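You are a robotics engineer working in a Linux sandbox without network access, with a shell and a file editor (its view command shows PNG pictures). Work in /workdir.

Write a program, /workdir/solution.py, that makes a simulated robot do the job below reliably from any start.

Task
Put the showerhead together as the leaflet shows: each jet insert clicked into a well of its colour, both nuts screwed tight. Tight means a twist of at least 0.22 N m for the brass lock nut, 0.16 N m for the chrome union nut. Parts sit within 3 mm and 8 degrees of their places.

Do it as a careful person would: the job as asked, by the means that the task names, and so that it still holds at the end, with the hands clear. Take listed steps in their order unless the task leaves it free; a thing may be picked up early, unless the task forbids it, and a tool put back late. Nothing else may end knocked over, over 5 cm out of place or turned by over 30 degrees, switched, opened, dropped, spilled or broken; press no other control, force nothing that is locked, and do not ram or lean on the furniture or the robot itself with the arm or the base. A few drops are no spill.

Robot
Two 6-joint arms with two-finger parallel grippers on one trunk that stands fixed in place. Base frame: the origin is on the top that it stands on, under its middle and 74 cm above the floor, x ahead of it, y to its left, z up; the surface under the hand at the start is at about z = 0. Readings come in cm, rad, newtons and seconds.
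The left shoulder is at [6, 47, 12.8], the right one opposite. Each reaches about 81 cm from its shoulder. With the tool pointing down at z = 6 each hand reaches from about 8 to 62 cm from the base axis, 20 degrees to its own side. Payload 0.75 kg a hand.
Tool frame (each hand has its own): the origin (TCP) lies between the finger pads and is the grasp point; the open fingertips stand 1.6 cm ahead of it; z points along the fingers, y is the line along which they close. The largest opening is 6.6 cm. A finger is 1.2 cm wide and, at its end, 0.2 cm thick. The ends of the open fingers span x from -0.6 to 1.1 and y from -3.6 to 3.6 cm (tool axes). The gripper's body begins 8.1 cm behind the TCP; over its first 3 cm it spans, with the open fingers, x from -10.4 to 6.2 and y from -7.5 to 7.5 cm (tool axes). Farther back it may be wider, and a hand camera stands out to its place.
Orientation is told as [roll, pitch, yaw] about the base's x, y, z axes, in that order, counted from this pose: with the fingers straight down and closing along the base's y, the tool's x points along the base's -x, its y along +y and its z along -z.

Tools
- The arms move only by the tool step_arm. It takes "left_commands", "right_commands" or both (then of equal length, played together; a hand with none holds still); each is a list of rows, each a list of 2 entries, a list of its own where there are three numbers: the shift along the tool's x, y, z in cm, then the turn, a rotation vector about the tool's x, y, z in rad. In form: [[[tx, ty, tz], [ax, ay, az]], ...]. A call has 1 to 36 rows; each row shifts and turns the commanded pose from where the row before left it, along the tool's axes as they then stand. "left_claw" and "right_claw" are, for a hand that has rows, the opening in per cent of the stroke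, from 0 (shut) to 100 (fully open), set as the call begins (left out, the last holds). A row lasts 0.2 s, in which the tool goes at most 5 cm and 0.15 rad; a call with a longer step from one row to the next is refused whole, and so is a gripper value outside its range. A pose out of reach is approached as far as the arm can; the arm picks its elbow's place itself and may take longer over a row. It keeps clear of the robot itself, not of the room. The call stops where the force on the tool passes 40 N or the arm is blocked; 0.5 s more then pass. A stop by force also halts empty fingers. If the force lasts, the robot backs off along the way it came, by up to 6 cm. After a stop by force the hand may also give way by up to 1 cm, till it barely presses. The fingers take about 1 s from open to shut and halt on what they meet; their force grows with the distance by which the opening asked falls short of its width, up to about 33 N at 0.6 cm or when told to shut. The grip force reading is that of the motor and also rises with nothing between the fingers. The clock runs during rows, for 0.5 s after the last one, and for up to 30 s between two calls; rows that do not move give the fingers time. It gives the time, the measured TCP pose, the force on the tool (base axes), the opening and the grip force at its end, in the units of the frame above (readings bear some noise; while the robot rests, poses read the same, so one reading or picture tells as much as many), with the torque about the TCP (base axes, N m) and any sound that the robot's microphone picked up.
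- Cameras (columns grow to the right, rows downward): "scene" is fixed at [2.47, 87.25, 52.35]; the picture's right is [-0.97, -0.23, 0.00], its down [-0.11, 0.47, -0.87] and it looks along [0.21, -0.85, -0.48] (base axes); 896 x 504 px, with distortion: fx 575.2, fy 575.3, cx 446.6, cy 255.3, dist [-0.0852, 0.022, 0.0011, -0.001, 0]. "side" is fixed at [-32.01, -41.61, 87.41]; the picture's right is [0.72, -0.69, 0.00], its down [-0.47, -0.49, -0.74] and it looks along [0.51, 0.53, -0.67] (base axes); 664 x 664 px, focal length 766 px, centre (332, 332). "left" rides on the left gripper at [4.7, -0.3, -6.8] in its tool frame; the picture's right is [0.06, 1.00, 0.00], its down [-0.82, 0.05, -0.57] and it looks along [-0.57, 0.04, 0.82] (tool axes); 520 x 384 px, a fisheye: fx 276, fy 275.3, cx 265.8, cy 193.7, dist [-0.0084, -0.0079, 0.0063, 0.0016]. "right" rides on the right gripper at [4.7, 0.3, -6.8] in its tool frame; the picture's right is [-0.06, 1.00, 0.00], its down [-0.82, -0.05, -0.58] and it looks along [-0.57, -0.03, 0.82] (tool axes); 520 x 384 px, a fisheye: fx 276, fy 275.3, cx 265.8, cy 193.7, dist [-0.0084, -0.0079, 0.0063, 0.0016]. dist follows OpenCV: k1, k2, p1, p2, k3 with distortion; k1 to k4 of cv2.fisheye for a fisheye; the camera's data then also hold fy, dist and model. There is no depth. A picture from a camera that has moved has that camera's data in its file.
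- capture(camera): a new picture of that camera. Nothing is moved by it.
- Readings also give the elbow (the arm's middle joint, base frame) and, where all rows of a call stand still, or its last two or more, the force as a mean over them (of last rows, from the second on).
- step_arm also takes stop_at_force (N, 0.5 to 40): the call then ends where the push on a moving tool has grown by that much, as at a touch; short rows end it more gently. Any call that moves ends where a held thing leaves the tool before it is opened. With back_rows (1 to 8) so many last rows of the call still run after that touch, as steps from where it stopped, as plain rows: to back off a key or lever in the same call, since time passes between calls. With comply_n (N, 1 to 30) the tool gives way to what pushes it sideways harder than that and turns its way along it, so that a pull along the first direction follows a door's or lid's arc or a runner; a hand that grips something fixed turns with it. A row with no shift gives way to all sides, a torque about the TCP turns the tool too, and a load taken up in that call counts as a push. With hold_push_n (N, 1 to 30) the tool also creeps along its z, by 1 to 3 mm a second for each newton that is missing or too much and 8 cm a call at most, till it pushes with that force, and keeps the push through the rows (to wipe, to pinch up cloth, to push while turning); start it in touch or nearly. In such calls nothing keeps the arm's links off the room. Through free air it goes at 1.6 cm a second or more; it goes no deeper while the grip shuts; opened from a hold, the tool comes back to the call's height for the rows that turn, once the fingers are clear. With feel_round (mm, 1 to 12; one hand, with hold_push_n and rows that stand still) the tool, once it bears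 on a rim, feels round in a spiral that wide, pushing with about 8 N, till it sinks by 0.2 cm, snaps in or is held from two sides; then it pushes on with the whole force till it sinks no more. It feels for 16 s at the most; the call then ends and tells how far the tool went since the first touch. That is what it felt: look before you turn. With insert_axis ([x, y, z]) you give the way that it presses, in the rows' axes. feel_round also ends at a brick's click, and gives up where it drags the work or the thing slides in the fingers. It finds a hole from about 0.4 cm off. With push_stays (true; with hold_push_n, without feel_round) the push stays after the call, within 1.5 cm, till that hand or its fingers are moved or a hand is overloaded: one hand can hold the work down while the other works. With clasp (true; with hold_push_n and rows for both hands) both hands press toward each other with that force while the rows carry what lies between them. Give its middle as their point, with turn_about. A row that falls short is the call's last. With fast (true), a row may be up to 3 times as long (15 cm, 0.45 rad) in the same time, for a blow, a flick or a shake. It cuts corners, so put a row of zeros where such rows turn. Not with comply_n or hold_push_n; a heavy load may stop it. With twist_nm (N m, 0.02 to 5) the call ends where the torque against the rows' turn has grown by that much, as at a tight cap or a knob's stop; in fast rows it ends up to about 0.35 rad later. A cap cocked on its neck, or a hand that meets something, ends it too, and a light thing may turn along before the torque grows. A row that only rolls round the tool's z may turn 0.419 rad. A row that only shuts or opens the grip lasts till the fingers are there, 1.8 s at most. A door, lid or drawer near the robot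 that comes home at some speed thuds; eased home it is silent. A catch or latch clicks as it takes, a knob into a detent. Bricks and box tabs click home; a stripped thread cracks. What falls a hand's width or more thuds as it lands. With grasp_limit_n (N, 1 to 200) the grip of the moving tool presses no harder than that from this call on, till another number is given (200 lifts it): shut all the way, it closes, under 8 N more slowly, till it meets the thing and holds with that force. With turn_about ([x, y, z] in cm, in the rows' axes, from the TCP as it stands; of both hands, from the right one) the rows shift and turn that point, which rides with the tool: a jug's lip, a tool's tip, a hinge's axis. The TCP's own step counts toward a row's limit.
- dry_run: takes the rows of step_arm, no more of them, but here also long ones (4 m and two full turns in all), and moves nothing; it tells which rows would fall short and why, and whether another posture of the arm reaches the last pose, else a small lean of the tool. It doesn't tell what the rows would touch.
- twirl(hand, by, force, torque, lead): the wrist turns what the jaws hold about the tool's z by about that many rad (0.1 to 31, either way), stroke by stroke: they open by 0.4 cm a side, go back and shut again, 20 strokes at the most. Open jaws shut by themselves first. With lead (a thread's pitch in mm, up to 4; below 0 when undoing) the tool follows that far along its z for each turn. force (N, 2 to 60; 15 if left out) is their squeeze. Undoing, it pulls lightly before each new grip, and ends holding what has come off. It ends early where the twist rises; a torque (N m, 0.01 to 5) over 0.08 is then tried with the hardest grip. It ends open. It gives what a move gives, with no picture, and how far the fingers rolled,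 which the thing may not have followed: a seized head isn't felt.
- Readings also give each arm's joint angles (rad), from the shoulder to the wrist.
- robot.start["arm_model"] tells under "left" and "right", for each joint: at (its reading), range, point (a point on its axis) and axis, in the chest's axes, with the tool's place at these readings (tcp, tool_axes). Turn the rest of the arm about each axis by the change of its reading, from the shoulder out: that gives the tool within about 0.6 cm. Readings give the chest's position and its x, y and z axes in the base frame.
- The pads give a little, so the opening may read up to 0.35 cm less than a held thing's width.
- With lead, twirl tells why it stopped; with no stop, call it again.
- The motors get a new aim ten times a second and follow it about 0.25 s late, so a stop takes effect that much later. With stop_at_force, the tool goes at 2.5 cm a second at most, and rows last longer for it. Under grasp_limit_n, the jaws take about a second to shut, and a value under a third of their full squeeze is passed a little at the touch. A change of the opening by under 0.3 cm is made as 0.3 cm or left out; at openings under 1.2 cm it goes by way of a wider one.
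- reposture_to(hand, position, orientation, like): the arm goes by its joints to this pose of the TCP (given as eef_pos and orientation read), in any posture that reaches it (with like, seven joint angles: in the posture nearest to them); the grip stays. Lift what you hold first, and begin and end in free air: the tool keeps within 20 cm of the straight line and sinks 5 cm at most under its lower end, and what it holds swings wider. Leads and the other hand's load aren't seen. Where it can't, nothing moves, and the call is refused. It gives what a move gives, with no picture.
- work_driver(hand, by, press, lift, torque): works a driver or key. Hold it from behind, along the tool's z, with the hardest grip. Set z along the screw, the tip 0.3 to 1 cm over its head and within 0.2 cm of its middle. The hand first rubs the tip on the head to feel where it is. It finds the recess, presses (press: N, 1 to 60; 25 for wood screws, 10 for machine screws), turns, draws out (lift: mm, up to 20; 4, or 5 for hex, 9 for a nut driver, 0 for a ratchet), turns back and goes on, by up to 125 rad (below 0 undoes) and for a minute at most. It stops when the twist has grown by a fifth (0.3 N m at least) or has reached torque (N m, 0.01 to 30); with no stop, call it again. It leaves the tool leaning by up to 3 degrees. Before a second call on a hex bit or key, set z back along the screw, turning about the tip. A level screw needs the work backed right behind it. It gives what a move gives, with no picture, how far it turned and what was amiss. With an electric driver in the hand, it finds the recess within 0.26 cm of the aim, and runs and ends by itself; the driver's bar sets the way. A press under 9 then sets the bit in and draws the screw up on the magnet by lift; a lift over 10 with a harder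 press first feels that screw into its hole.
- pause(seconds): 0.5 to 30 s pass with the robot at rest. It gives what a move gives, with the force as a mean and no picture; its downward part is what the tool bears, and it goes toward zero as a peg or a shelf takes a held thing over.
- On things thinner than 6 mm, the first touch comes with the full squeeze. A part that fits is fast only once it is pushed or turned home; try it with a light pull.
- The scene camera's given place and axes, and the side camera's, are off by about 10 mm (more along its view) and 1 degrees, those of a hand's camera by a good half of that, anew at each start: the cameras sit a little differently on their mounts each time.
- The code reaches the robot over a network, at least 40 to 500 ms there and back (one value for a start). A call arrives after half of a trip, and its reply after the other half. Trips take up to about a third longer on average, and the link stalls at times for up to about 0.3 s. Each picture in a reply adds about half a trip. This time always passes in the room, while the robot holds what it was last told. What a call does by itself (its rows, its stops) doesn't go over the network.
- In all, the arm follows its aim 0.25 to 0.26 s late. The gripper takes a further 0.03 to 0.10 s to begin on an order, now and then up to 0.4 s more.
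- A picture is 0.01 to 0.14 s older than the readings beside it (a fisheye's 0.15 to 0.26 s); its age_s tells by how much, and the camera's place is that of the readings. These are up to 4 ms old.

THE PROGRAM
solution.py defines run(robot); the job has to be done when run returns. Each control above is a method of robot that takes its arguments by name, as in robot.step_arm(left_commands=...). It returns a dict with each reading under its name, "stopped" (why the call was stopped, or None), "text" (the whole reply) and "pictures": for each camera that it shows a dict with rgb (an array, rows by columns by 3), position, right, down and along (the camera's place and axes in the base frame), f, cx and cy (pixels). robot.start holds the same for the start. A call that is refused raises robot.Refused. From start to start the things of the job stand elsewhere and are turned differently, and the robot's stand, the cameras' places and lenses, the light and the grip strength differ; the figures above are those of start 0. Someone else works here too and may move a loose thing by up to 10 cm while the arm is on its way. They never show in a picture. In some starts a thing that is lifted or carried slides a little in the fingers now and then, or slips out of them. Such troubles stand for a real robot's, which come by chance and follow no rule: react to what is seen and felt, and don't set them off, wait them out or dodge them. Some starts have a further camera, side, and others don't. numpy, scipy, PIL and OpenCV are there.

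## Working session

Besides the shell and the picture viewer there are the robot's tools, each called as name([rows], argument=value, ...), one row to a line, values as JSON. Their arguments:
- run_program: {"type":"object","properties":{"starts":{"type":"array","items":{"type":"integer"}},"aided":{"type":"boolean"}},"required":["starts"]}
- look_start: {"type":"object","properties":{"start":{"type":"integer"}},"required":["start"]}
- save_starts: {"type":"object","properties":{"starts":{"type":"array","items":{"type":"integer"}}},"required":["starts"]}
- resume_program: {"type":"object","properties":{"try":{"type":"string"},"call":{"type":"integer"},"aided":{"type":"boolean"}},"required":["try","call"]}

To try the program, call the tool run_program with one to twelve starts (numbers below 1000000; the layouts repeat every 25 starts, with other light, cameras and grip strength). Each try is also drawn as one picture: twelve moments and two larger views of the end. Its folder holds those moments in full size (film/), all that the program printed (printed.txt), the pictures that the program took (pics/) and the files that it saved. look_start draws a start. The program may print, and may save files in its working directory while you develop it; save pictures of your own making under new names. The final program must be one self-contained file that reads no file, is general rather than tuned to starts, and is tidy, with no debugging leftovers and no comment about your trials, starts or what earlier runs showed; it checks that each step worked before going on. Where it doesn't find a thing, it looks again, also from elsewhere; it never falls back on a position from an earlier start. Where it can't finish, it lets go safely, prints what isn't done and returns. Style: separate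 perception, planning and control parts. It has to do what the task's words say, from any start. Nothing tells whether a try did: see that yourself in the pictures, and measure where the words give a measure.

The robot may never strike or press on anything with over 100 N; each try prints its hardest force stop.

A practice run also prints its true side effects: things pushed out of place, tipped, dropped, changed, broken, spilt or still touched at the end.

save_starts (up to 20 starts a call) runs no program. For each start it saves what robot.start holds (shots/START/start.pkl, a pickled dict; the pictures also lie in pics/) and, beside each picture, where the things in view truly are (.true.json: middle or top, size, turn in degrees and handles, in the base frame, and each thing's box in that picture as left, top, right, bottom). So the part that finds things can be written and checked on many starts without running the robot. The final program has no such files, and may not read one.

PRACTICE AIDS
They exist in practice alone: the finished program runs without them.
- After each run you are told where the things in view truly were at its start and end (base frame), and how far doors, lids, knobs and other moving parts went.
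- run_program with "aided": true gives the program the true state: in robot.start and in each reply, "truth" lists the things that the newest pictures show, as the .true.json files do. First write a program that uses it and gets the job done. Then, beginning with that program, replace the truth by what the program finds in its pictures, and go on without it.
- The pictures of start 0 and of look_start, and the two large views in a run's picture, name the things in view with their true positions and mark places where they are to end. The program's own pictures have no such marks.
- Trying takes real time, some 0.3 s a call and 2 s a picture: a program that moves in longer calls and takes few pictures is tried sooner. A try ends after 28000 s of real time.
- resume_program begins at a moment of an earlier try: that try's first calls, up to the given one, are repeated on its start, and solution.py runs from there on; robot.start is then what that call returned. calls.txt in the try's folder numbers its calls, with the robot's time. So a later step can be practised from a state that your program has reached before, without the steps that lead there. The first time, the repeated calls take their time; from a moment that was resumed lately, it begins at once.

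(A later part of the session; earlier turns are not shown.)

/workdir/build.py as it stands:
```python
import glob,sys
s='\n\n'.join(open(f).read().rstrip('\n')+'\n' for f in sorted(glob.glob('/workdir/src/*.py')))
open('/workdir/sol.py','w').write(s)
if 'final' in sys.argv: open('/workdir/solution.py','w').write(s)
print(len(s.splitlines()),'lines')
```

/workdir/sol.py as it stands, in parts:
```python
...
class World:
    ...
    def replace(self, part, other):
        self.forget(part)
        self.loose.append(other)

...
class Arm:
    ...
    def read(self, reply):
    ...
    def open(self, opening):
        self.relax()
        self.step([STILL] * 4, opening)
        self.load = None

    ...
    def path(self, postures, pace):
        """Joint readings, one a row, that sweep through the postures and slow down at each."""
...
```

resume_program(try="039_start321", call=808, aided=true)

```text
start 321: the program ran to its end; ended at 1531 s after 72 calls; force stops 0; side effects: sh union is still touched; picture: runs/041_start321/film.png
truly, at the start (base frame, cm): spreader disc middle [37.7, 36.6, 1.8], turned -144.0 degrees; back shell middle [39.2, -11.5, 3.3], turned -90.0 degrees; rubber washer middle [41.5, 22.5, 2.1], turned -90.0 degrees; red strainer middle [23.8, 20.0, 1.6], turned 103.0 degrees; brass swivel middle [5.1, 22.2, 2.2], turned 51.0 degrees; orange jet insert middle [14.2, 7.7, 1.0], turned 159.0 degrees; green jet insert middle [28.6, -13.5, 1.9], turned 51.0 degrees; orange jet insert middle [17.7, 3.9, 1.2], turned -89.0 degrees; green jet insert middle [18.5, 16.4, 1.4], turned 40.0 degrees; orange jet insert middle [22.5, -20.8, 1.9], turned 116.0 degrees; green jet insert middle [29.2, -18.9, 1.9], turned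 60.0 degrees; brass lock nut middle [19.8, 35.0, 2.2], turned 104.0 degrees; chrome union nut middle [24.0, 26.6, 2.5], turned 92.0 degrees; face plate middle [33.1, 10.0, 4.6], turned -90.0 degrees; blue work board middle [33.0, 10.0, 1.1], turned -90.0 degrees; showerhead leaflet middle [60.3, 13.3, 13.3], turned -90.0 degrees
truly, at the end (base frame, cm): back shell middle [34.3, 9.8, 4.4], turned -52.0 degrees; rubber washer middle [34.2, 9.8, 7.0], turned -110.0 degrees; red strainer middle [34.3, 9.9, 10.0], turned 94.0 degrees; brass swivel middle [34.2, 9.9, 11.8], turned 78.0 degrees; brass lock nut middle [34.2, 9.8, 8.5], turned 75.0 degrees; chrome union nut middle [34.2, 9.9, 10.5], turned 75.0 degrees; face plate middle [33.1, 9.9, 4.6], turned -92.0 degrees; blue work board middle [33.0, 10.0, 1.1], turned -90.0 degrees; showerhead leaflet middle [60.3, 13.3, 13.3], turned -90.0 degrees
chrome union nut z 11.76 twist at last step 0.340 angle [88.0]
let go: angle [88.0]
free [-0.03  0.02  0.   -0.02  0.02  0.01]
0.13:[88.0] 0.25:[88.0] 0.26:[88.0] 0.31:[87.0] 0.30:[87.0] 0.32:[86.0] 0.30:[85.0] 0.29:[85.0] 0.30:[84.0] 0.33:[84.0] 0.33:[83.0] 0.33:[82.0] 0.32:[81.0] 0.28:[81.0] 0.32:[80.0] 0.34:[79.0] 0.37:[79.0] 0.41:[79.0] 0.42:[78.0] 0.43:[78.0] 0.45:[77.0] 0.48:[76.0] 0.47:[76.0] 0.49:[76.0] 0.46:[75.0] 0.45:[75.0] 0.45:[75.0] 0.44:[75.0] 0.43:[75.0] 0.37:[75.0]
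```

```bash
cd /workdir && cp final_038.py solution.py && md5sum solution.py
```

```text
9645f23f6f83c5b83f92370f5aff0832  solution.py
```

```bash
cd /workdir && cat > x_torque.py <<'E'
import numpy as np
from scipy.spatial.transform import Rotation
S=[[0,0,0],[0,0,0]]
def twist(r):
    ax=Rotation.from_euler('xyz',r['left_orientation']).as_matrix()@np.diag([-1,1,-1])
    return float(-ax[:,2]@np.array(r['left_torque']))
def things(robot):
    t=robot.capture(camera='left')['truth']
    return list(t.values()) if isinstance(t,dict) else t
def ang(robot):
    t=things(robot); out=[]
    for name in ('chrome union nut','brass lock nut','face plate'):
        e=[x for x in t if name in str(x)]
        out.append('%d'%[v for k,v in e[0].items() if 'turn' in k or 'yaw' in k][0] if e else '-')
    return '/'.join(out)
def test(robot,label,n,sign=1,top=0.55):
    robot.step_arm(left_commands=[[[0,0,0],[0,0,-0.075*sign]]]*2)
    fr=[twist(robot.step_arm(left_commands=[[[0,0,0],[0,0,0.025*sign]]])) for _ in range(6)]
    r=robot.step_arm(left_commands=[S]*7,left_claw=0,grasp_limit_n=200)
    w=r['left_gripper_width']
    out=['%s z%.2f w%.2f free%.2f F%s'%(label,r['left_eef_pos'][2],w,np.mean(fr[2:]),r['left_contact_force'])]
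    for i in range(n):
        r=robot.step_arm(left_commands=[[[0,0,0],[0,0,0.012*sign]]])
        out.append('%.2f:%s'%(twist(r)-np.mean(fr[2:]),ang(robot)))
        if abs(twist(r))>top: break
    robot.step_arm(left_commands=[[[0,0,0],[0,0,-0.012*sign]],S])
    robot.step_arm(left_commands=[S]*5,left_claw=100*(w+1.3)/6.6)
    print(' '.join(out),'| open',ang(robot))
def run(robot):
    r=robot.start
    w=r['left_gripper_width']
    print([x for x in things(robot) if 'lock nut' in str(x)], 'w',w)
    robot.step_arm(left_commands=[[[0,0,0],[0,0,-0.012]],S])
    robot.step_arm(left_commands=[S]*5,left_claw=100*(w+1.3)/6.6)
    print('let go',ang(robot))
    robot.step_arm(left_commands=[[[0,0,0.3],[0,0,0]]]*8+[S]*2)
    test(robot,'lock',22)
E
cp x_torque.py solution.py
```

```text
(no output)
```

resume_program(try="039_start321", call=808, aided=true)

```text
start 321: the program ran to its end; ended at 1529 s after 60 calls; force stops 0; side effects: none; picture: runs/042_start321/film.png
truly, at the start (base frame, cm): spreader disc middle [37.7, 36.6, 1.8], turned -144.0 degrees; back shell middle [39.2, -11.5, 3.3], turned -90.0 degrees; rubber washer middle [41.5, 22.5, 2.1], turned -90.0 degrees; red strainer middle [23.8, 20.0, 1.6], turned 103.0 degrees; brass swivel middle [5.1, 22.2, 2.2], turned 51.0 degrees; orange jet insert middle [14.2, 7.7, 1.0], turned 159.0 degrees; green jet insert middle [28.6, -13.5, 1.9], turned 51.0 degrees; orange jet insert middle [17.7, 3.9, 1.2], turned -89.0 degrees; green jet insert middle [18.5, 16.4, 1.4], turned 40.0 degrees; orange jet insert middle [22.5, -20.8, 1.9], turned 116.0 degrees; green jet insert middle [29.2, -18.9, 1.9], turned 60.0 degrees; brass lock nut middle [19.8, 35.0, 2.2], turned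 104.0 degrees; chrome union nut middle [24.0, 26.6, 2.5], turned 92.0 degrees; face plate middle [33.1, 10.0, 4.6], turned -90.0 degrees; blue work board middle [33.0, 10.0, 1.1], turned -90.0 degrees; showerhead leaflet middle [60.3, 13.3, 13.3], turned -90.0 degrees
truly, at the end (base frame, cm): back shell middle [34.3, 9.8, 4.3], turned -51.0 degrees; rubber washer middle [34.2, 9.8, 6.9], turned -110.0 degrees; brass swivel middle [34.3, 9.8, 11.8], turned 83.0 degrees; brass lock nut middle [34.3, 9.8, 8.5], turned 80.0 degrees; chrome union nut middle [34.3, 9.8, 10.5], turned 83.0 degrees; face plate middle [33.2, 9.8, 4.6], turned -92.0 degrees; blue work board middle [33.0, 10.0, 1.1], turned -90.0 degrees; showerhead leaflet middle [60.3, 13.3, 13.3], turned -90.0 degrees
[{'name': 'brass lock nut', 'centre': [34.2, 9.9, 8.6], 'size': [3.8, 3.8, 2.6], 'yaw': 83.0, 'tilt': 1, 'foot_top_z': [7.2, 9.9]}] w 3.64
let go 88/83/-92
lock z10.20 w3.67 free0.01 F[-2.4, 1.3, 2.7] 0.07:88/83/-92 0.19:88/83/-92 0.24:88/83/-92 0.27:88/83/-92 0.33:87/83/-92 0.31:87/82/-92 0.29:86/82/-92 0.31:85/82/-92 0.35:85/82/-92 0.38:84/82/-92 0.37:84/82/-92 0.38:84/81/-92 0.34:84/81/-92 0.35:84/81/-92 0.39:83/81/-92 0.37:83/81/-92 0.34:83/81/-92 0.28:83/81/-92 0.31:83/80/-92 0.32:83/80/-92 0.25:83/80/-92 0.19:83/80/-92 | open 83/80/-92
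```

```bash
cd /workdir && cp final_038.py solution.py
```

```text
(no output)
```

```bash
cd /workdir && cat > x_torque.py <<'E'
import numpy as np
from scipy.spatial.transform import Rotation
S=[[0,0,0],[0,0,0]]
def axes(r): return Rotation.from_euler('xyz',r['left_orientation']).as_matrix()@np.diag([-1,1,-1])
def twist(r): return float(-axes(r)[:,2]@np.array(r['left_torque']))
def things(robot):
    t=robot.capture(camera='left')['truth']
    return list(t.values()) if isinstance(t,dict) else t
def ang(robot):
    t=things(robot); out=[]
    for name in ('chrome union nut','brass lock nut'):
        e=[x for x in t if name==x['name']]
        out.append('%d'%e[0]['yaw'] if e else '-')
    return '/'.join(out)
def roll(robot,a,n=1): return robot.step_arm(left_commands=[[[0,0,0],[0,0,a]]]*n)
def test(robot,label,steps):
    sign=np.sign(steps[-1])
    roll(robot,-0.075*sign,2)
    fr=[twist(roll(robot,0.025*sign)) for _ in range(6)]
    r=robot.step_arm(left_commands=[S]*7,left_claw=0,grasp_limit_n=200)
    w=r['left_gripper_width']
    out=['%s z%.2f w%.2f free%.2f F%s'%(label,r['left_eef_pos'][2],w,np.mean(fr[2:]),r['left_contact_force'])]
    for s in steps:
        r=roll(robot,s) if s else robot.pause(seconds=3)
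        out.append('%s%.2f:%s'%('' if s else 'P',twist(r)-np.mean(fr[2:]),ang(robot)))
    robot.step_arm(left_commands=[S]*5,left_claw=100*(w+1.3)/6.6)
    print(' '.join(out),'| open',ang(robot))
def run(robot):
    r=robot.start
    w=r['left_gripper_width']; p=np.array(r['left_eef_pos']); z=axes(r)[:,2]
    roll(robot,-0.012)
    r=robot.step_arm(left_commands=[S]*5,left_claw=100*(w+1.3)/6.6)
    test(robot,'union',[-0.008,-0.008,0,0,0]+[-0.035]*10)
    r=roll(robot,0.1,2)
    goal=p+z*2.4
    for k in range(7):
        d=axes(r).T@(goal-np.array(r['left_eef_pos']))
        if np.linalg.norm(d)<0.12: break
        r=robot.step_arm(left_commands=[[(d*0.8/5).tolist(),[0,0,0]]]*5)
    print('at',r['left_eef_pos'],goal.round(2))
    test(robot,'lock',[-0.008,-0.008,0,0,0]+[-0.035]*16)
E
cp x_torque.py solution.py
```

```text
(no output)
```

resume_program(try="039_start321", call=808, aided=true)

```text
start 321: the program ran to its end; ended at 1570 s after 98 calls; force stops 0; side effects: none; picture: runs/043_start321/film.png
truly, at the start (base frame, cm): spreader disc middle [37.7, 36.6, 1.8], turned -144.0 degrees; back shell middle [39.2, -11.5, 3.3], turned -90.0 degrees; rubber washer middle [41.5, 22.5, 2.1], turned -90.0 degrees; red strainer middle [23.8, 20.0, 1.6], turned 103.0 degrees; brass swivel middle [5.1, 22.2, 2.2], turned 51.0 degrees; orange jet insert middle [14.2, 7.7, 1.0], turned 159.0 degrees; green jet insert middle [28.6, -13.5, 1.9], turned 51.0 degrees; orange jet insert middle [17.7, 3.9, 1.2], turned -89.0 degrees; green jet insert middle [18.5, 16.4, 1.4], turned 40.0 degrees; orange jet insert middle [22.5, -20.8, 1.9], turned 116.0 degrees; green jet insert middle [29.2, -18.9, 1.9], turned 60.0 degrees; brass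 lock nut middle [19.8, 35.0, 2.2], turned 104.0 degrees; chrome union nut middle [24.0, 26.6, 2.5], turned 92.0 degrees; face plate middle [33.1, 10.0, 4.6], turned -90.0 degrees; blue work board middle [33.0, 10.0, 1.1], turned -90.0 degrees; showerhead leaflet middle [60.3, 13.3, 13.3], turned -90.0 degrees
truly, at the end (base frame, cm): back shell middle [34.3, 10.0, 4.4], turned -49.0 degrees; rubber washer middle [34.2, 10.0, 7.0], turned -107.0 degrees; brass swivel middle [34.3, 10.1, 11.8], turned 127.0 degrees; brass lock nut middle [34.2, 10.0, 8.5], turned 124.0 degrees; chrome union nut middle [34.2, 10.0, 10.5], turned 130.0 degrees; face plate middle [33.1, 10.0, 4.6], turned -89.0 degrees; blue work board middle [33.0, 10.0, 1.1], turned -90.0 degrees; showerhead leaflet middle [60.3, 13.3, 13.3], turned -90.0 degrees
union z11.95 w3.67 free-0.00 F[1.4, -1.9, -0.1] -0.02:89/83 -0.02:89/84 P0.02:89/84 P-0.05:89/84 P-0.02:89/84 -0.11:90/85 -0.03:91/85 -0.10:91/85 -0.16:91/85 -0.19:91/86 -0.25:91/86 -0.21:94/88 -0.16:96/90 -0.13:98/93 -0.11:101/95 | open 101/95
at [34.23, 9.51, 9.35] [34.24  9.47  9.36]
lock z8.96 w3.66 free-0.00 F[-0.7, 0.7, 2.9] -0.04:101/95 -0.03:101/95 P-0.02:101/95 P-0.01:101/95 P-0.02:101/95 -0.05:101/95 -0.17:102/96 -0.12:103/98 -0.11:105/100 -0.08:107/102 -0.06:109/104 -0.06:112/106 -0.06:114/108 -0.03:116/110 -0.08:118/112 -0.07:120/114 -0.03:121/116 -0.03:123/118 -0.05:125/120 -0.03:127/122 -0.03:130/124 | open 130/124
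```

```bash
cd /workdir && cp final_038.py solution.py
```

```text
(no output)
```

```bash
cd /workdir && cat > x_tq.py <<'E'
import numpy as np
from scipy.spatial.transform import Rotation
S=[[0,0,0],[0,0,0]]
def axes(r): return Rotation.from_euler('xyz',r['left_orientation']).as_matrix()@np.diag([-1,1,-1])
def twist(r): return float(-axes(r)[:,2]@np.array(r['left_torque']))
def things(robot):
    t=robot.capture(camera='left')['truth']
    return list(t.values()) if isinstance(t,dict) else t
NAMES=['brass lock nut','face plate']
def ang(robot):
    t=things(robot); out=[]
    for name in NAMES:
        e=[x for x in t if name==x['name']]
        out.append('%d'%e[0]['yaw'] if e else '-')
    return '/'.join(out)
def state(robot):
    return ' '.join('%s%s t%s z%s'%(x['name'].split()[-1],x['centre'][:2],x.get('tilt'),x.get('foot_top_z')) for x in things(robot) if x['name'] in ('brass lock nut','face plate','rubber washer'))
def roll(robot,a,n=1): return robot.step_arm(left_commands=[[[0,0,0],[0,0,a]]]*n)
def opened(robot,w=3.65): return robot.step_arm(left_commands=[S]*5,left_claw=100*(w+1.3)/6.6)
def test(robot,label,steps,pause=5):
    sign=np.sign([s for s in steps if s][-1])
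    roll(robot,-0.075*sign,2)
    fr=[twist(roll(robot,0.025*sign)) for _ in range(6)]
    r=robot.step_arm(left_commands=[S]*7,left_claw=0,grasp_limit_n=200)
    out=['%s p%s w%.2f free%.2f F%s'%(label,r['left_eef_pos'],r['left_gripper_width'],np.mean(fr[2:]),r['left_contact_force'])]
    for s in steps:
        r=roll(robot,s) if s else robot.pause(seconds=pause)
        out.append('%s%.2f:%s'%('' if s else 'P',twist(r)-np.mean(fr[2:]),ang(robot)))
    out.append('F%s w%.2f %s'%(r['left_contact_force'],r['left_gripper_width'],state(robot)))
    opened(robot)
    print(' '.join(out),'| open',ang(robot))
E
cat > solution.py <<'E'
import sys; sys.path.insert(0,'/workdir')
from x_tq import *
def run(robot):
    r=robot.start
    print(r['left_eef_pos'],r['left_contact_force'],r['left_torque'],r['left_gripper_width'],state(robot))
    print(' '.join('%.2f:%s'%(twist(robot.pause(seconds=5)),ang(robot)) for _ in range(4)))
    roll(robot,-0.012); opened(robot)
    print(state(robot))
    test(robot,'undo',[-0.035]*16)
E
```

```text
(no output)
```

resume_program(try="039_start321", call=624, aided=true)

```text
start 321: the program ran to its end; ended at 1202 s after 55 calls; force stops 0; side effects: none; picture: runs/044_start321/film.png
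truly, at the start (base frame, cm): spreader disc middle [37.7, 36.6, 1.8], turned -144.0 degrees; back shell middle [39.2, -11.5, 3.3], turned -90.0 degrees; rubber washer middle [41.5, 22.5, 2.1], turned -90.0 degrees; red strainer middle [23.8, 20.0, 1.6], turned 103.0 degrees; brass swivel middle [5.1, 22.2, 2.2], turned 51.0 degrees; orange jet insert middle [14.2, 7.7, 1.0], turned 159.0 degrees; green jet insert middle [28.6, -13.5, 1.9], turned 51.0 degrees; orange jet insert middle [17.7, 3.9, 1.2], turned -89.0 degrees; green jet insert middle [18.5, 16.4, 1.4], turned 40.0 degrees; orange jet insert middle [22.5, -20.8, 1.9], turned 116.0 degrees; green jet insert middle [29.2, -18.9, 1.9], turned 60.0 degrees; brass lock nut middle [19.8, 35.0, 2.2], turned 104.0 degrees; chrome union nut middle [24.0, 26.6, 2.5], turned 92.0 degrees; face plate middle [33.1, 10.0, 4.6], turned -90.0 degrees; blue work board middle [33.0, 10.0, 1.1], turned -90.0 degrees; showerhead leaflet middle [60.3, 13.3, 13.3], turned -90.0 degrees
truly, at the end (base frame, cm): back shell middle [34.2, 10.0, 4.4], turned -49.0 degrees; rubber washer middle [34.2, 10.0, 7.0], turned -107.0 degrees; red strainer middle [23.8, 20.0, 1.6], turned 103.0 degrees; brass swivel middle [5.1, 22.2, 2.2], turned 51.0 degrees; brass lock nut middle [34.2, 10.0, 8.5], turned 115.0 degrees; chrome union nut middle [24.0, 26.6, 2.5], turned 92.0 degrees; face plate middle [33.1, 10.0, 4.6], turned -89.0 degrees; blue work board middle [33.0, 10.0, 1.1], turned -90.0 degrees; showerhead leaflet middle [60.3, 13.3, 13.3], turned -90.0 degrees
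[34.1, 9.59, 9.36] [2.5, -5.2, -1.0] [0.04, 0.01, 0.43] 3.6 washer[34.1, 9.9] t1 z[6.8, 7.3] nut[34.1, 10.0] t1 z[7.3, 9.9] plate[33.0, 9.9] t1 z[0.9, 8.5]
0.34:88/-92 0.30:88/-92 0.22:87/-92 0.24:87/-92
washer[34.1, 9.9] t0 z[6.7, 7.2] nut[34.1, 9.9] t0 z[7.2, 9.8] plate[33.0, 9.9] t0 z[0.9, 8.3]
undo p[34.24, 9.7, 9.76] w3.61 free-0.01 F[0.1, -1.1, -0.1] -0.04:88/-91 -0.16:89/-90 -0.24:89/-90 -0.33:89/-90 -0.35:91/-90 -0.25:93/-90 -0.22:95/-90 -0.16:98/-90 -0.12:100/-89 -0.07:103/-89 -0.09:105/-89 -0.06:107/-89 -0.00:109/-89 -0.01:111/-89 -0.09:113/-89 -0.04:115/-89 F[-0.7, 0.0, -0.1] w3.60 washer[34.2, 10.0] t0 z[6.7, 7.2] nut[34.2, 10.0] t0 z[7.2, 9.8] plate[33.1, 10.0] t0 z[0.9, 8.3] | open 115/-89
```

```bash
cd /workdir && cp final_038.py solution.py
```

```text
(no output)
```

```bash
cd /workdir && cat > solution.py <<'E'
import sys; sys.path.insert(0,'/workdir')
from x_tq import *
def run(robot):
    r=robot.start
    p=np.array(r['left_eef_pos']); z=axes(r)[:,2]
    roll(robot,-0.012); r=opened(robot)
    if p[2]<10.6:
        for _ in range(12): robot.pause(seconds=30)
    else:
        NAMES.insert(0,'chrome union nut')
        goal=p+z*2.3
        for k in range(7):
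            d=axes(r).T@(goal-np.array(r['left_eef_pos']))
            if np.linalg.norm(d)<0.12: break
            r=robot.step_arm(left_commands=[[(d*0.8/5).tolist(),[0,0,0]]]*5)
    print(state(robot))
    test(robot,'undo',[-0.035]*18)
E
```

```text
(no output)
```

resume_program(try="039_start321", call=624, aided=true)

```text
start 321: the program ran to its end; ended at 1548 s after 62 calls; force stops 0; side effects: none; picture: runs/045_start321/film.png
truly, at the start (base frame, cm): spreader disc middle [37.7, 36.6, 1.8], turned -144.0 degrees; back shell middle [39.2, -11.5, 3.3], turned -90.0 degrees; rubber washer middle [41.5, 22.5, 2.1], turned -90.0 degrees; red strainer middle [23.8, 20.0, 1.6], turned 103.0 degrees; brass swivel middle [5.1, 22.2, 2.2], turned 51.0 degrees; orange jet insert middle [14.2, 7.7, 1.0], turned 159.0 degrees; green jet insert middle [28.6, -13.5, 1.9], turned 51.0 degrees; orange jet insert middle [17.7, 3.9, 1.2], turned -89.0 degrees; green jet insert middle [18.5, 16.4, 1.4], turned 40.0 degrees; orange jet insert middle [22.5, -20.8, 1.9], turned 116.0 degrees; green jet insert middle [29.2, -18.9, 1.9], turned 60.0 degrees; brass lock nut middle [19.8, 35.0, 2.2], turned 104.0 degrees; chrome union nut middle [24.0, 26.6, 2.5], turned 92.0 degrees; face plate middle [33.1, 10.0, 4.6], turned -90.0 degrees; blue work board middle [33.0, 10.0, 1.1], turned -90.0 degrees; showerhead leaflet middle [60.3, 13.3, 13.3], turned -90.0 degrees
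truly, at the end (base frame, cm): back shell middle [34.3, 10.0, 4.4], turned -49.0 degrees; rubber washer middle [34.3, 10.0, 7.0], turned -107.0 degrees; red strainer middle [23.8, 20.0, 1.6], turned 103.0 degrees; brass swivel middle [5.1, 22.2, 2.2], turned 51.0 degrees; brass lock nut middle [34.3, 10.0, 8.5], turned 119.0 degrees; chrome union nut middle [24.0, 26.6, 2.5], turned 92.0 degrees; face plate middle [33.2, 10.0, 4.6], turned -89.0 degrees; blue work board middle [33.0, 10.0, 1.1], turned -90.0 degrees; showerhead leaflet middle [60.3, 13.3, 13.3], turned -90.0 degrees
washer[34.1, 9.9] t0 z[6.7, 7.2] nut[34.1, 9.9] t0 z[7.2, 9.8] plate[33.0, 9.9] t0 z[0.9, 8.3]
undo p[34.25, 9.65, 10.24] w2.82 free-0.01 F[-0.6, -0.9, -0.2] -0.04:89/-91 -0.16:89/-91 -0.19:90/-90 -0.27:90/-90 -0.34:92/-89 -0.25:94/-89 -0.17:96/-89 -0.13:98/-89 -0.12:100/-89 -0.10:103/-89 -0.09:105/-89 -0.05:107/-89 -0.04:109/-89 -0.04:111/-89 -0.01:113/-89 -0.01:115/-89 -0.01:118/-89 -0.08:119/-89 F[-1.5, 2.4, -0.8] w2.81 washer[34.3, 10.0] t0 z[6.7, 7.2] nut[34.3, 10.0] t0 z[7.2, 9.8] plate[33.2, 10.0] t0 z[0.9, 8.3] | open 119/-89
```

resume_program(try="039_start321", call=808, aided=true)

```text
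start 321: the program ran to its end; ended at 1528 s after 54 calls; force stops 0; side effects: none; picture: runs/046_start321/film.png
truly, at the start (base frame, cm): spreader disc middle [37.7, 36.6, 1.8], turned -144.0 degrees; back shell middle [39.2, -11.5, 3.3], turned -90.0 degrees; rubber washer middle [41.5, 22.5, 2.1], turned -90.0 degrees; red strainer middle [23.8, 20.0, 1.6], turned 103.0 degrees; brass swivel middle [5.1, 22.2, 2.2], turned 51.0 degrees; orange jet insert middle [14.2, 7.7, 1.0], turned 159.0 degrees; green jet insert middle [28.6, -13.5, 1.9], turned 51.0 degrees; orange jet insert middle [17.7, 3.9, 1.2], turned -89.0 degrees; green jet insert middle [18.5, 16.4, 1.4], turned 40.0 degrees; orange jet insert middle [22.5, -20.8, 1.9], turned 116.0 degrees; green jet insert middle [29.2, -18.9, 1.9], turned 60.0 degrees; brass lock nut middle [19.8, 35.0, 2.2], turned 104.0 degrees; chrome union nut middle [24.0, 26.6, 2.5], turned 92.0 degrees; face plate middle [33.1, 10.0, 4.6], turned -90.0 degrees; blue work board middle [33.0, 10.0, 1.1], turned -90.0 degrees; showerhead leaflet middle [60.3, 13.3, 13.3], turned -90.0 degrees
truly, at the end (base frame, cm): back shell middle [34.3, 9.8, 4.4], turned -50.0 degrees; rubber washer middle [34.2, 9.8, 7.0], turned -108.0 degrees; brass swivel middle [34.2, 9.9, 11.8], turned 119.0 degrees; brass lock nut middle [34.2, 9.9, 8.5], turned 116.0 degrees; chrome union nut middle [34.2, 9.9, 10.5], turned 121.0 degrees; face plate middle [33.1, 9.9, 4.6], turned -90.0 degrees; blue work board middle [33.0, 10.0, 1.1], turned -90.0 degrees; showerhead leaflet middle [60.3, 13.3, 13.3], turned -90.0 degrees
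washer[34.2, 9.8] t0 z[6.7, 7.2] nut[34.2, 9.8] t0 z[7.2, 9.8] plate[33.1, 9.9] t0 z[0.9, 8.3]
undo p[34.2, 9.55, 9.15] w3.64 free-0.00 F[-1.5, 2.2, -0.4] -0.11:89/83/-91 -0.22:89/83/-91 -0.25:90/85/-90 -0.26:92/86/-90 -0.23:94/88/-90 -0.23:96/90/-90 -0.17:98/93/-90 -0.15:100/95/-90 -0.12:103/97/-90 -0.14:105/99/-90 -0.11:107/101/-90 -0.06:109/103/-90 -0.07:111/106/-90 -0.01:113/108/-90 -0.03:115/110/-90 -0.06:117/112/-90 -0.06:119/114/-90 0.00:121/116/-90 F[-1.7, 2.3, 1.0] w3.60 washer[34.2, 9.8] t0 z[6.7, 7.2] nut[34.2, 9.9] t0 z[7.2, 9.8] plate[33.1, 9.9] t0 z[0.9, 8.3] | open 121/116/-90
```

```bash
cd /workdir && cp final_038.py solution.py
```

```text
(no output)
```

```bash
cd /workdir
python3 - <<'E'
s=open('/workdir/x_tq.py').read()
s=s.replace("""        out.append('%s%.2f:%s'%('' if s else 'P',twist(r)-np.mean(fr[2:]),ang(robot)))
""","""        out.append('%s%d:%s'%('' if s else 'P',100*(twist(r)-np.mean(fr[2:])),ang(robot)))
        if 'heard' in r['text']: out.append('HEARD '+r['text'][r['text'].index('heard'):][:40])
""").replace("""    out.append('F%s w%.2f %s'%(r['left_contact_force'],r['left_gripper_width'],state(robot)))
""","""    out.append('F%s w%.2f'%(r['left_contact_force'],r['left_gripper_width']))
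""").replace("'%s p%s w%.2f free%.2f F%s'%(label,r['left_eef_pos'],r['left_gripper_width'],np.mean(fr[2:]),r['left_contact_force'])","'%s z%s w%.2f'%(label,r['left_eef_pos'][2],r['left_gripper_width'])")
s+='''
def goto(robot,goal):
    r=robot.step_arm(left_commands=[S])
    for k in range(8):
        d=axes(r).T@(goal-np.array(r['left_eef_pos']))
        if np.linalg.norm(d)<0.12: break
        r=robot.step_arm(left_commands=[[(d*0.8/5).tolist(),[0,0,0]]]*5)
'''
open('/workdir/x_tq.py','w').write(s)
E
cat > solution.py <<'E'
import sys; sys.path.insert(0,'/workdir')
from x_tq import *
def run(robot):
    r=robot.start
    p=np.array(r['left_eef_pos']); z=axes(r)[:,2]
    roll(robot,-0.012); r=opened(robot)
    NAMES[:]=['chrome union nut','brass lock nut']
    goto(robot,p+z*2.2)
    for k in range(2):
        test(robot,'lock',[0.035]*14); roll(robot,-0.1,3)
    goto(robot,p)
    test(robot,'undo union',[-0.035]*20)
    test(robot,'do union',[0.035]*26)
E
```

```text
(no output)
```

resume_program(try="039_start321", call=808, aided=true)

```text
start 321: the program ran to its end; ended at 1617 s after 201 calls; force stops 0; side effects: none; picture: runs/047_start321/film.png
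truly, at the start (base frame, cm): spreader disc middle [37.7, 36.6, 1.8], turned -144.0 degrees; back shell middle [39.2, -11.5, 3.3], turned -90.0 degrees; rubber washer middle [41.5, 22.5, 2.1], turned -90.0 degrees; red strainer middle [23.8, 20.0, 1.6], turned 103.0 degrees; brass swivel middle [5.1, 22.2, 2.2], turned 51.0 degrees; orange jet insert middle [14.2, 7.7, 1.0], turned 159.0 degrees; green jet insert middle [28.6, -13.5, 1.9], turned 51.0 degrees; orange jet insert middle [17.7, 3.9, 1.2], turned -89.0 degrees; green jet insert middle [18.5, 16.4, 1.4], turned 40.0 degrees; orange jet insert middle [22.5, -20.8, 1.9], turned 116.0 degrees; green jet insert middle [29.2, -18.9, 1.9], turned 60.0 degrees; brass lock nut middle [19.8, 35.0, 2.2], turned 104.0 degrees; chrome union nut middle [24.0, 26.6, 2.5], turned 92.0 degrees; face plate middle [33.1, 10.0, 4.6], turned -90.0 degrees; blue work board middle [33.0, 10.0, 1.1], turned -90.0 degrees; showerhead leaflet middle [60.3, 13.3, 13.3], turned -90.0 degrees
truly, at the end (base frame, cm): back shell middle [34.4, 9.9, 4.3], turned -51.0 degrees; rubber washer middle [34.3, 9.9, 6.9], turned -109.0 degrees; brass swivel middle [34.4, 10.0, 11.8], turned 78.0 degrees; brass lock nut middle [34.4, 9.9, 8.5], turned 75.0 degrees; chrome union nut middle [34.4, 9.9, 10.5], turned 79.0 degrees; face plate middle [33.3, 10.0, 4.6], turned -91.0 degrees; blue work board middle [33.0, 10.0, 1.1], turned -90.0 degrees; showerhead leaflet middle [60.3, 13.3, 13.3], turned -90.0 degrees
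lock z9.27 w3.63 24:88/83 34:87/81 47:85/80 49:84/78 56:82/77 57:81/76 52:81/75 45:81/75 41:81/75 34:80/75 8:80/75 9:80/75 15:80/75 20:80/75 F[-1.4, -2.1, 6.5] w3.58 | open 80/75
lock z9.15 w3.67 24:80/75 38:80/75 33:80/75 34:80/74 30:80/74 27:80/74 23:80/74 20:80/74 18:80/74 11:80/74 7:80/74 29:80/74 36:80/74 43:80/74 F[1.8, 0.3, 0.5] w3.61 | open 80/74
undo union z12.23 w3.64 -23:80/75 -32:82/76 -27:83/76 -30:86/76 -26:88/76 -21:90/77 -20:92/77 -16:94/77 -14:97/77 -11:99/77 -10:101/77 -6:103/77 -6:105/77 -7:107/77 -5:110/77 -5:111/77 -1:114/77 -1:115/77 -4:118/77 -5:120/77 F[-0.5, 1.4, 0.0] w3.63 | open 119/76
do union z12.58 w3.64 5:117/77 2:115/77 5:114/77 2:111/76 5:109/76 6:108/76 7:106/76 6:104/76 10:102/76 8:100/76 11:99/76 10:98/76 15:96/76 15:95/76 17:93/76 21:91/76 20:90/76 27:88/76 25:87/76 24:86/76 29:85/75 32:83/75 31:82/75 29:81/75 32:80/75 32:79/75 F[-1.0, 0.8, -0.3] w3.61 | open 79/75
```

```bash
cd /workdir && cp final_038.py solution.py
```

```text
(no output)
```

```bash
cd /workdir
cat > solution.py <<'E'
import sys; sys.path.insert(0,'/workdir')
from x_tq import *
def move(robot,d,n=4):
    r=robot.step_arm(left_commands=[S]); d=axes(r).T@np.array(d,float)
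    return robot.step_arm(left_commands=[[(d/n).tolist(),[0,0,0]]]*n)
def run(robot):
    r=robot.start
    p=np.array(r['left_eef_pos'])
    roll(robot,-0.012); opened(robot)
    test(robot,'cycle',[-0.035]*8+[0.035]*12+[-0.035]*9+[0.035]*12+[-0.01])
    robot.step_arm(left_commands=[S]*7,left_claw=0,grasp_limit_n=200)
    F=[]
    for d in ([0,0,-0.9],[0.5,0,0],[-1,0,0],[0.5,0.5,0],[0,-1,0],[0,0.5,0],[0,0,0.9]):
        F.append(np.round(move(robot,d)['left_contact_force']).astype(int).tolist())
    print(F,ang(robot))
    opened(robot); goto(robot,p)
    test(robot,'after',[0.025]*12+[-0.035]*14)
E
```

```text
(no output)
```

resume_program(try="039_start321", call=624, aided=true)

```text
start 321: the program ran to its end; ended at 1259 s after 178 calls; force stops 0; side effects: none; picture: runs/048_start321/film.png
truly, at the start (base frame, cm): spreader disc middle [37.7, 36.6, 1.8], turned -144.0 degrees; back shell middle [39.2, -11.5, 3.3], turned -90.0 degrees; rubber washer middle [41.5, 22.5, 2.1], turned -90.0 degrees; red strainer middle [23.8, 20.0, 1.6], turned 103.0 degrees; brass swivel middle [5.1, 22.2, 2.2], turned 51.0 degrees; orange jet insert middle [14.2, 7.7, 1.0], turned 159.0 degrees; green jet insert middle [28.6, -13.5, 1.9], turned 51.0 degrees; orange jet insert middle [17.7, 3.9, 1.2], turned -89.0 degrees; green jet insert middle [18.5, 16.4, 1.4], turned 40.0 degrees; orange jet insert middle [22.5, -20.8, 1.9], turned 116.0 degrees; green jet insert middle [29.2, -18.9, 1.9], turned 60.0 degrees; brass lock nut middle [19.8, 35.0, 2.2], turned 104.0 degrees; chrome union nut middle [24.0, 26.6, 2.5], turned 92.0 degrees; face plate middle [33.1, 10.0, 4.6], turned -90.0 degrees; blue work board middle [33.0, 10.0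, 1.1], turned -90.0 degrees; showerhead leaflet middle [60.3, 13.3, 13.3], turned -90.0 degrees
truly, at the end (base frame, cm): back shell middle [34.1, 10.0, 4.4], turned -49.0 degrees; rubber washer middle [34.0, 10.0, 7.0], turned -107.0 degrees; red strainer middle [23.8, 20.0, 1.6], turned 103.0 degrees; brass swivel middle [5.1, 22.2, 2.2], turned 51.0 degrees; brass lock nut middle [34.0, 10.0, 8.5], turned 108.0 degrees; chrome union nut middle [24.0, 26.6, 2.5], turned 92.0 degrees; face plate middle [32.9, 10.0, 4.6], turned -89.0 degrees; blue work board middle [33.0, 10.0, 1.1], turned -90.0 degrees; showerhead leaflet middle [60.3, 13.3, 13.3], turned -90.0 degrees
cycle z9.53 w3.64 -10:89/-91 -14:89/-90 -27:90/-90 -36:90/-90 -32:92/-90 -28:95/-90 -25:97/-90 -12:99/-90 0:99/-90 14:97/-91 17:96/-91 24:94/-91 24:93/-92 24:91/-92 34:90/-92 33:88/-92 39:86/-92 48:85/-92 50:84/-92 52:83/-92 27:83/-92 -1:83/-92 -5:85/-90 -10:86/-89 -24:86/-89 -29:86/-89 -38:87/-89 -42:87/-88 -49:88/-88 -24:88/-88 -2:88/-89 0:86/-90 12:85/-91 17:85/-91 28:85/-92 37:84/-92 46:84/-92 51:83/-92 56:83/-92 49:83/-92 47:83/-92 39:82/-92 F[0.7, -2.6, -3.1] w3.67 | open 83/-92
[[-2, 2, 10], [-5, 5, 5], [0, -1, 9], [2, -3, 8], [-6, 10, 6], [-2, 2, 10], [-1, 1, 0]] 83/-91
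after z9.26 w3.70 15:84/-91 32:84/-91 26:84/-91 29:84/-91 27:84/-91 26:84/-91 23:84/-91 19:83/-91 18:83/-91 3:83/-91 17:83/-91 21:83/-91 -12:83/-91 -32:83/-91 -51:84/-91 -51:85/-89 -50:87/-89 -40:89/-89 -32:92/-89 -23:95/-89 -15:97/-89 -10:100/-89 -11:102/-89 -9:104/-89 -3:106/-89 0:108/-89 F[-0.3, 1.0, 0.6] w3.61 | open 108/-89
```

```bash
cd /workdir && cp final_038.py solution.py; sed -n 1,40p src/47_stack.py
```

```text
# =============================================================================
# Perception: the face plate and what is mounted on it
# =============================================================================

# Heights of a part's foot: where it first meets what guides it, where it comes to rest, and where it ends up.
Seat = namedtuple("Seat", "entry rest home")
SEATS = {**{shape: Seat(WELL_TOP, 1.55, 1.45) for shape in INSERTS.values()},
         DISC: Seat(STEM_TOP, 3.37, 3.37), SHELL: Seat(4.75, 2.0, 2.0), WASHER: Seat(STEM_TOP, 6.7, 6.7),
         LOCK_NUT: Seat(STEM_TOP, 7.5, 7.2), STRAINER: Seat(9.8, 9.3, 9.3), SWIVEL: Seat(10.7, 9.55, 9.55),
         UNION_NUT: Seat(13.95, 9.35, 8.9)}


class Stack:
    """The face plate, which has some play in its holder, and the parts on it by their places in its frame."""

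    def __init__(self, kit):
        self.kit, self.pose, self.parts, self.empty_wells = kit, kit.pose, [], list(range(6))

    def free_well(self, shape):
        return next((k for k in self.empty_wells if shape is INSERTS[self.kit.colours[k]]), None)

    def place(self, shape):
        """Where the next part of this shape is to end up, in the plate's frame."""
        well, height = self.free_well(shape), SEATS[shape].home
        return height * UP if well is None else Kit.well_layout(height)[well]

    def target(self, shape, height):
        """The pose of the next part of this shape when its foot is at this height over its place."""
        return frame(apply(self.pose, [*self.place(shape)[:2], height]))

    def add(self, shape):
        self.parts.append((shape, self.place(shape)))
        self.empty_wells = [k for k in self.empty_wells if k != self.free_well(shape)]

    @staticmethod
    def bare_outline(shape, view, pose):
        """A mounted part's outline, without what is sunk into a well or into the lock nut."""
        outline = shape.outline(view, pose)
        x, y, z = apply(inverse(pose), outline.points).T
        sunk = 0.7 if shape in (*INSERTS.values(), SWIVEL) else -1.0
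```

```bash
cd /workdir
cat > solution.py <<'E'
import sys; sys.path.insert(0,'/workdir')
from x_tq import *
def rounds(robot,label,n,steps):
    for k in range(n):
        r=robot.step_arm(left_commands=[S]*7,left_claw=0,grasp_limit_n=200)
        t=[];h=''
        for i in range(steps):
            r=roll(robot,0.035); t.append(twist(r))
            if 'heard' in r['text']: h+=r['text'][r['text'].index('heard'):][:30]
        g=r['left_finger_force']
        opened(robot); roll(robot,-0.035*steps/6,6); robot.pause(seconds=5)
        print(label,'peak %.2f'%max(t),'top3',np.sort(t)[-3:].round(2).tolist(),ang(robot),h,'grip',g)
def run(robot):
    r=robot.start
    p=np.array(r['left_eef_pos']); z=axes(r)[:,2]
    roll(robot,-0.012); r=opened(robot)
    NAMES[:]=['chrome union nut','brass lock nut','face plate']
    goto(robot,p+z*2.2)
    rounds(robot,'lock',5,22)
    goto(robot,p)
    rounds(robot,'union',4,22)
    NAMES.pop()
    goto(robot,p+z*2.2)
    test(robot,'undo lock',[-0.035]*30)
E
```

```text
(no output)
```

resume_program(try="039_start321", call=808, aided=true)

```text
start 321: the program ran to its end; ended at 1813 s after 328 calls; force stops 0; side effects: none; picture: runs/049_start321/film.png
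truly, at the start (base frame, cm): spreader disc middle [37.7, 36.6, 1.8], turned -144.0 degrees; back shell middle [39.2, -11.5, 3.3], turned -90.0 degrees; rubber washer middle [41.5, 22.5, 2.1], turned -90.0 degrees; red strainer middle [23.8, 20.0, 1.6], turned 103.0 degrees; brass swivel middle [5.1, 22.2, 2.2], turned 51.0 degrees; orange jet insert middle [14.2, 7.7, 1.0], turned 159.0 degrees; green jet insert middle [28.6, -13.5, 1.9], turned 51.0 degrees; orange jet insert middle [17.7, 3.9, 1.2], turned -89.0 degrees; green jet insert middle [18.5, 16.4, 1.4], turned 40.0 degrees; orange jet insert middle [22.5, -20.8, 1.9], turned 116.0 degrees; green jet insert middle [29.2, -18.9, 1.9], turned 60.0 degrees; brass lock nut middle [19.8, 35.0, 2.2], turned 104.0 degrees; chrome union nut middle [24.0, 26.6, 2.5], turned 92.0 degrees; face plate middle [33.1, 10.0, 4.6], turned -90.0 degrees; blue work board middle [33.0, 10.0, 1.1], turned -90.0 degrees; showerhead leaflet middle [60.3, 13.3, 13.3], turned -90.0 degrees
truly, at the end (base frame, cm): back shell middle [34.3, 10.2, 4.3], turned -48.0 degrees; rubber washer middle [34.3, 10.2, 6.9], turned -106.0 degrees; brass swivel middle [34.3, 10.2, 11.8], turned 80.0 degrees; brass lock nut middle [34.3, 10.3, 8.5], turned 73.0 degrees; chrome union nut middle [34.3, 10.3, 10.5], turned 73.0 degrees; face plate middle [33.2, 10.2, 4.6], turned -88.0 degrees; blue work board middle [33.1, 10.0, 1.1], turned -90.0 degrees; showerhead leaflet middle [60.3, 13.3, 13.3], turned -90.0 degrees
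lock peak 0.53 top3 [0.43, 0.49, 0.53] 82/77/-92  grip 25.8
lock peak 0.64 top3 [0.53, 0.61, 0.64] 79/74/-92  grip 26.1
lock peak 0.59 top3 [0.49, 0.55, 0.59] 78/72/-92  grip 26.3
lock peak 0.67 top3 [0.51, 0.62, 0.67] 77/72/-92  grip 25.8
lock peak 0.71 top3 [0.56, 0.68, 0.71] 76/70/-92  grip 25.5
union peak 0.43 top3 [0.42, 0.43, 0.43] 68/69/-92  grip 25.8
union peak 0.46 top3 [0.42, 0.43, 0.46] 68/68/-92  grip 25.5
union peak 0.44 top3 [0.36, 0.38, 0.44] 67/68/-92  grip 26.5
union peak 0.49 top3 [0.37, 0.42, 0.49] 67/67/-92  grip 26.1
undo lock z9.17 w3.70 -26:68/68 -37:69/69 -32:69/70 -32:70/71 -28:70/71 -23:70/71 -23:70/71 -1:70/71 -8:70/71 -10:71/71 -21:71/71 -26:71/71 -30:71/71 -34:71/71 -40:71/72 -41:71/72 -36:71/72 -37:71/72 -12:72/72 -20:72/72 -20:72/72 -21:72/72 -25:72/73 -27:72/73 -35:72/73 -33:72/73 -41:72/73 -35:72/73 -50:72/73 -70:73/73 F[2.8, -4.6, 0.1] w3.44 | open 73/73
```

```bash
cd /workdir && cp final_038.py solution.py
```

```text
(no output)
```

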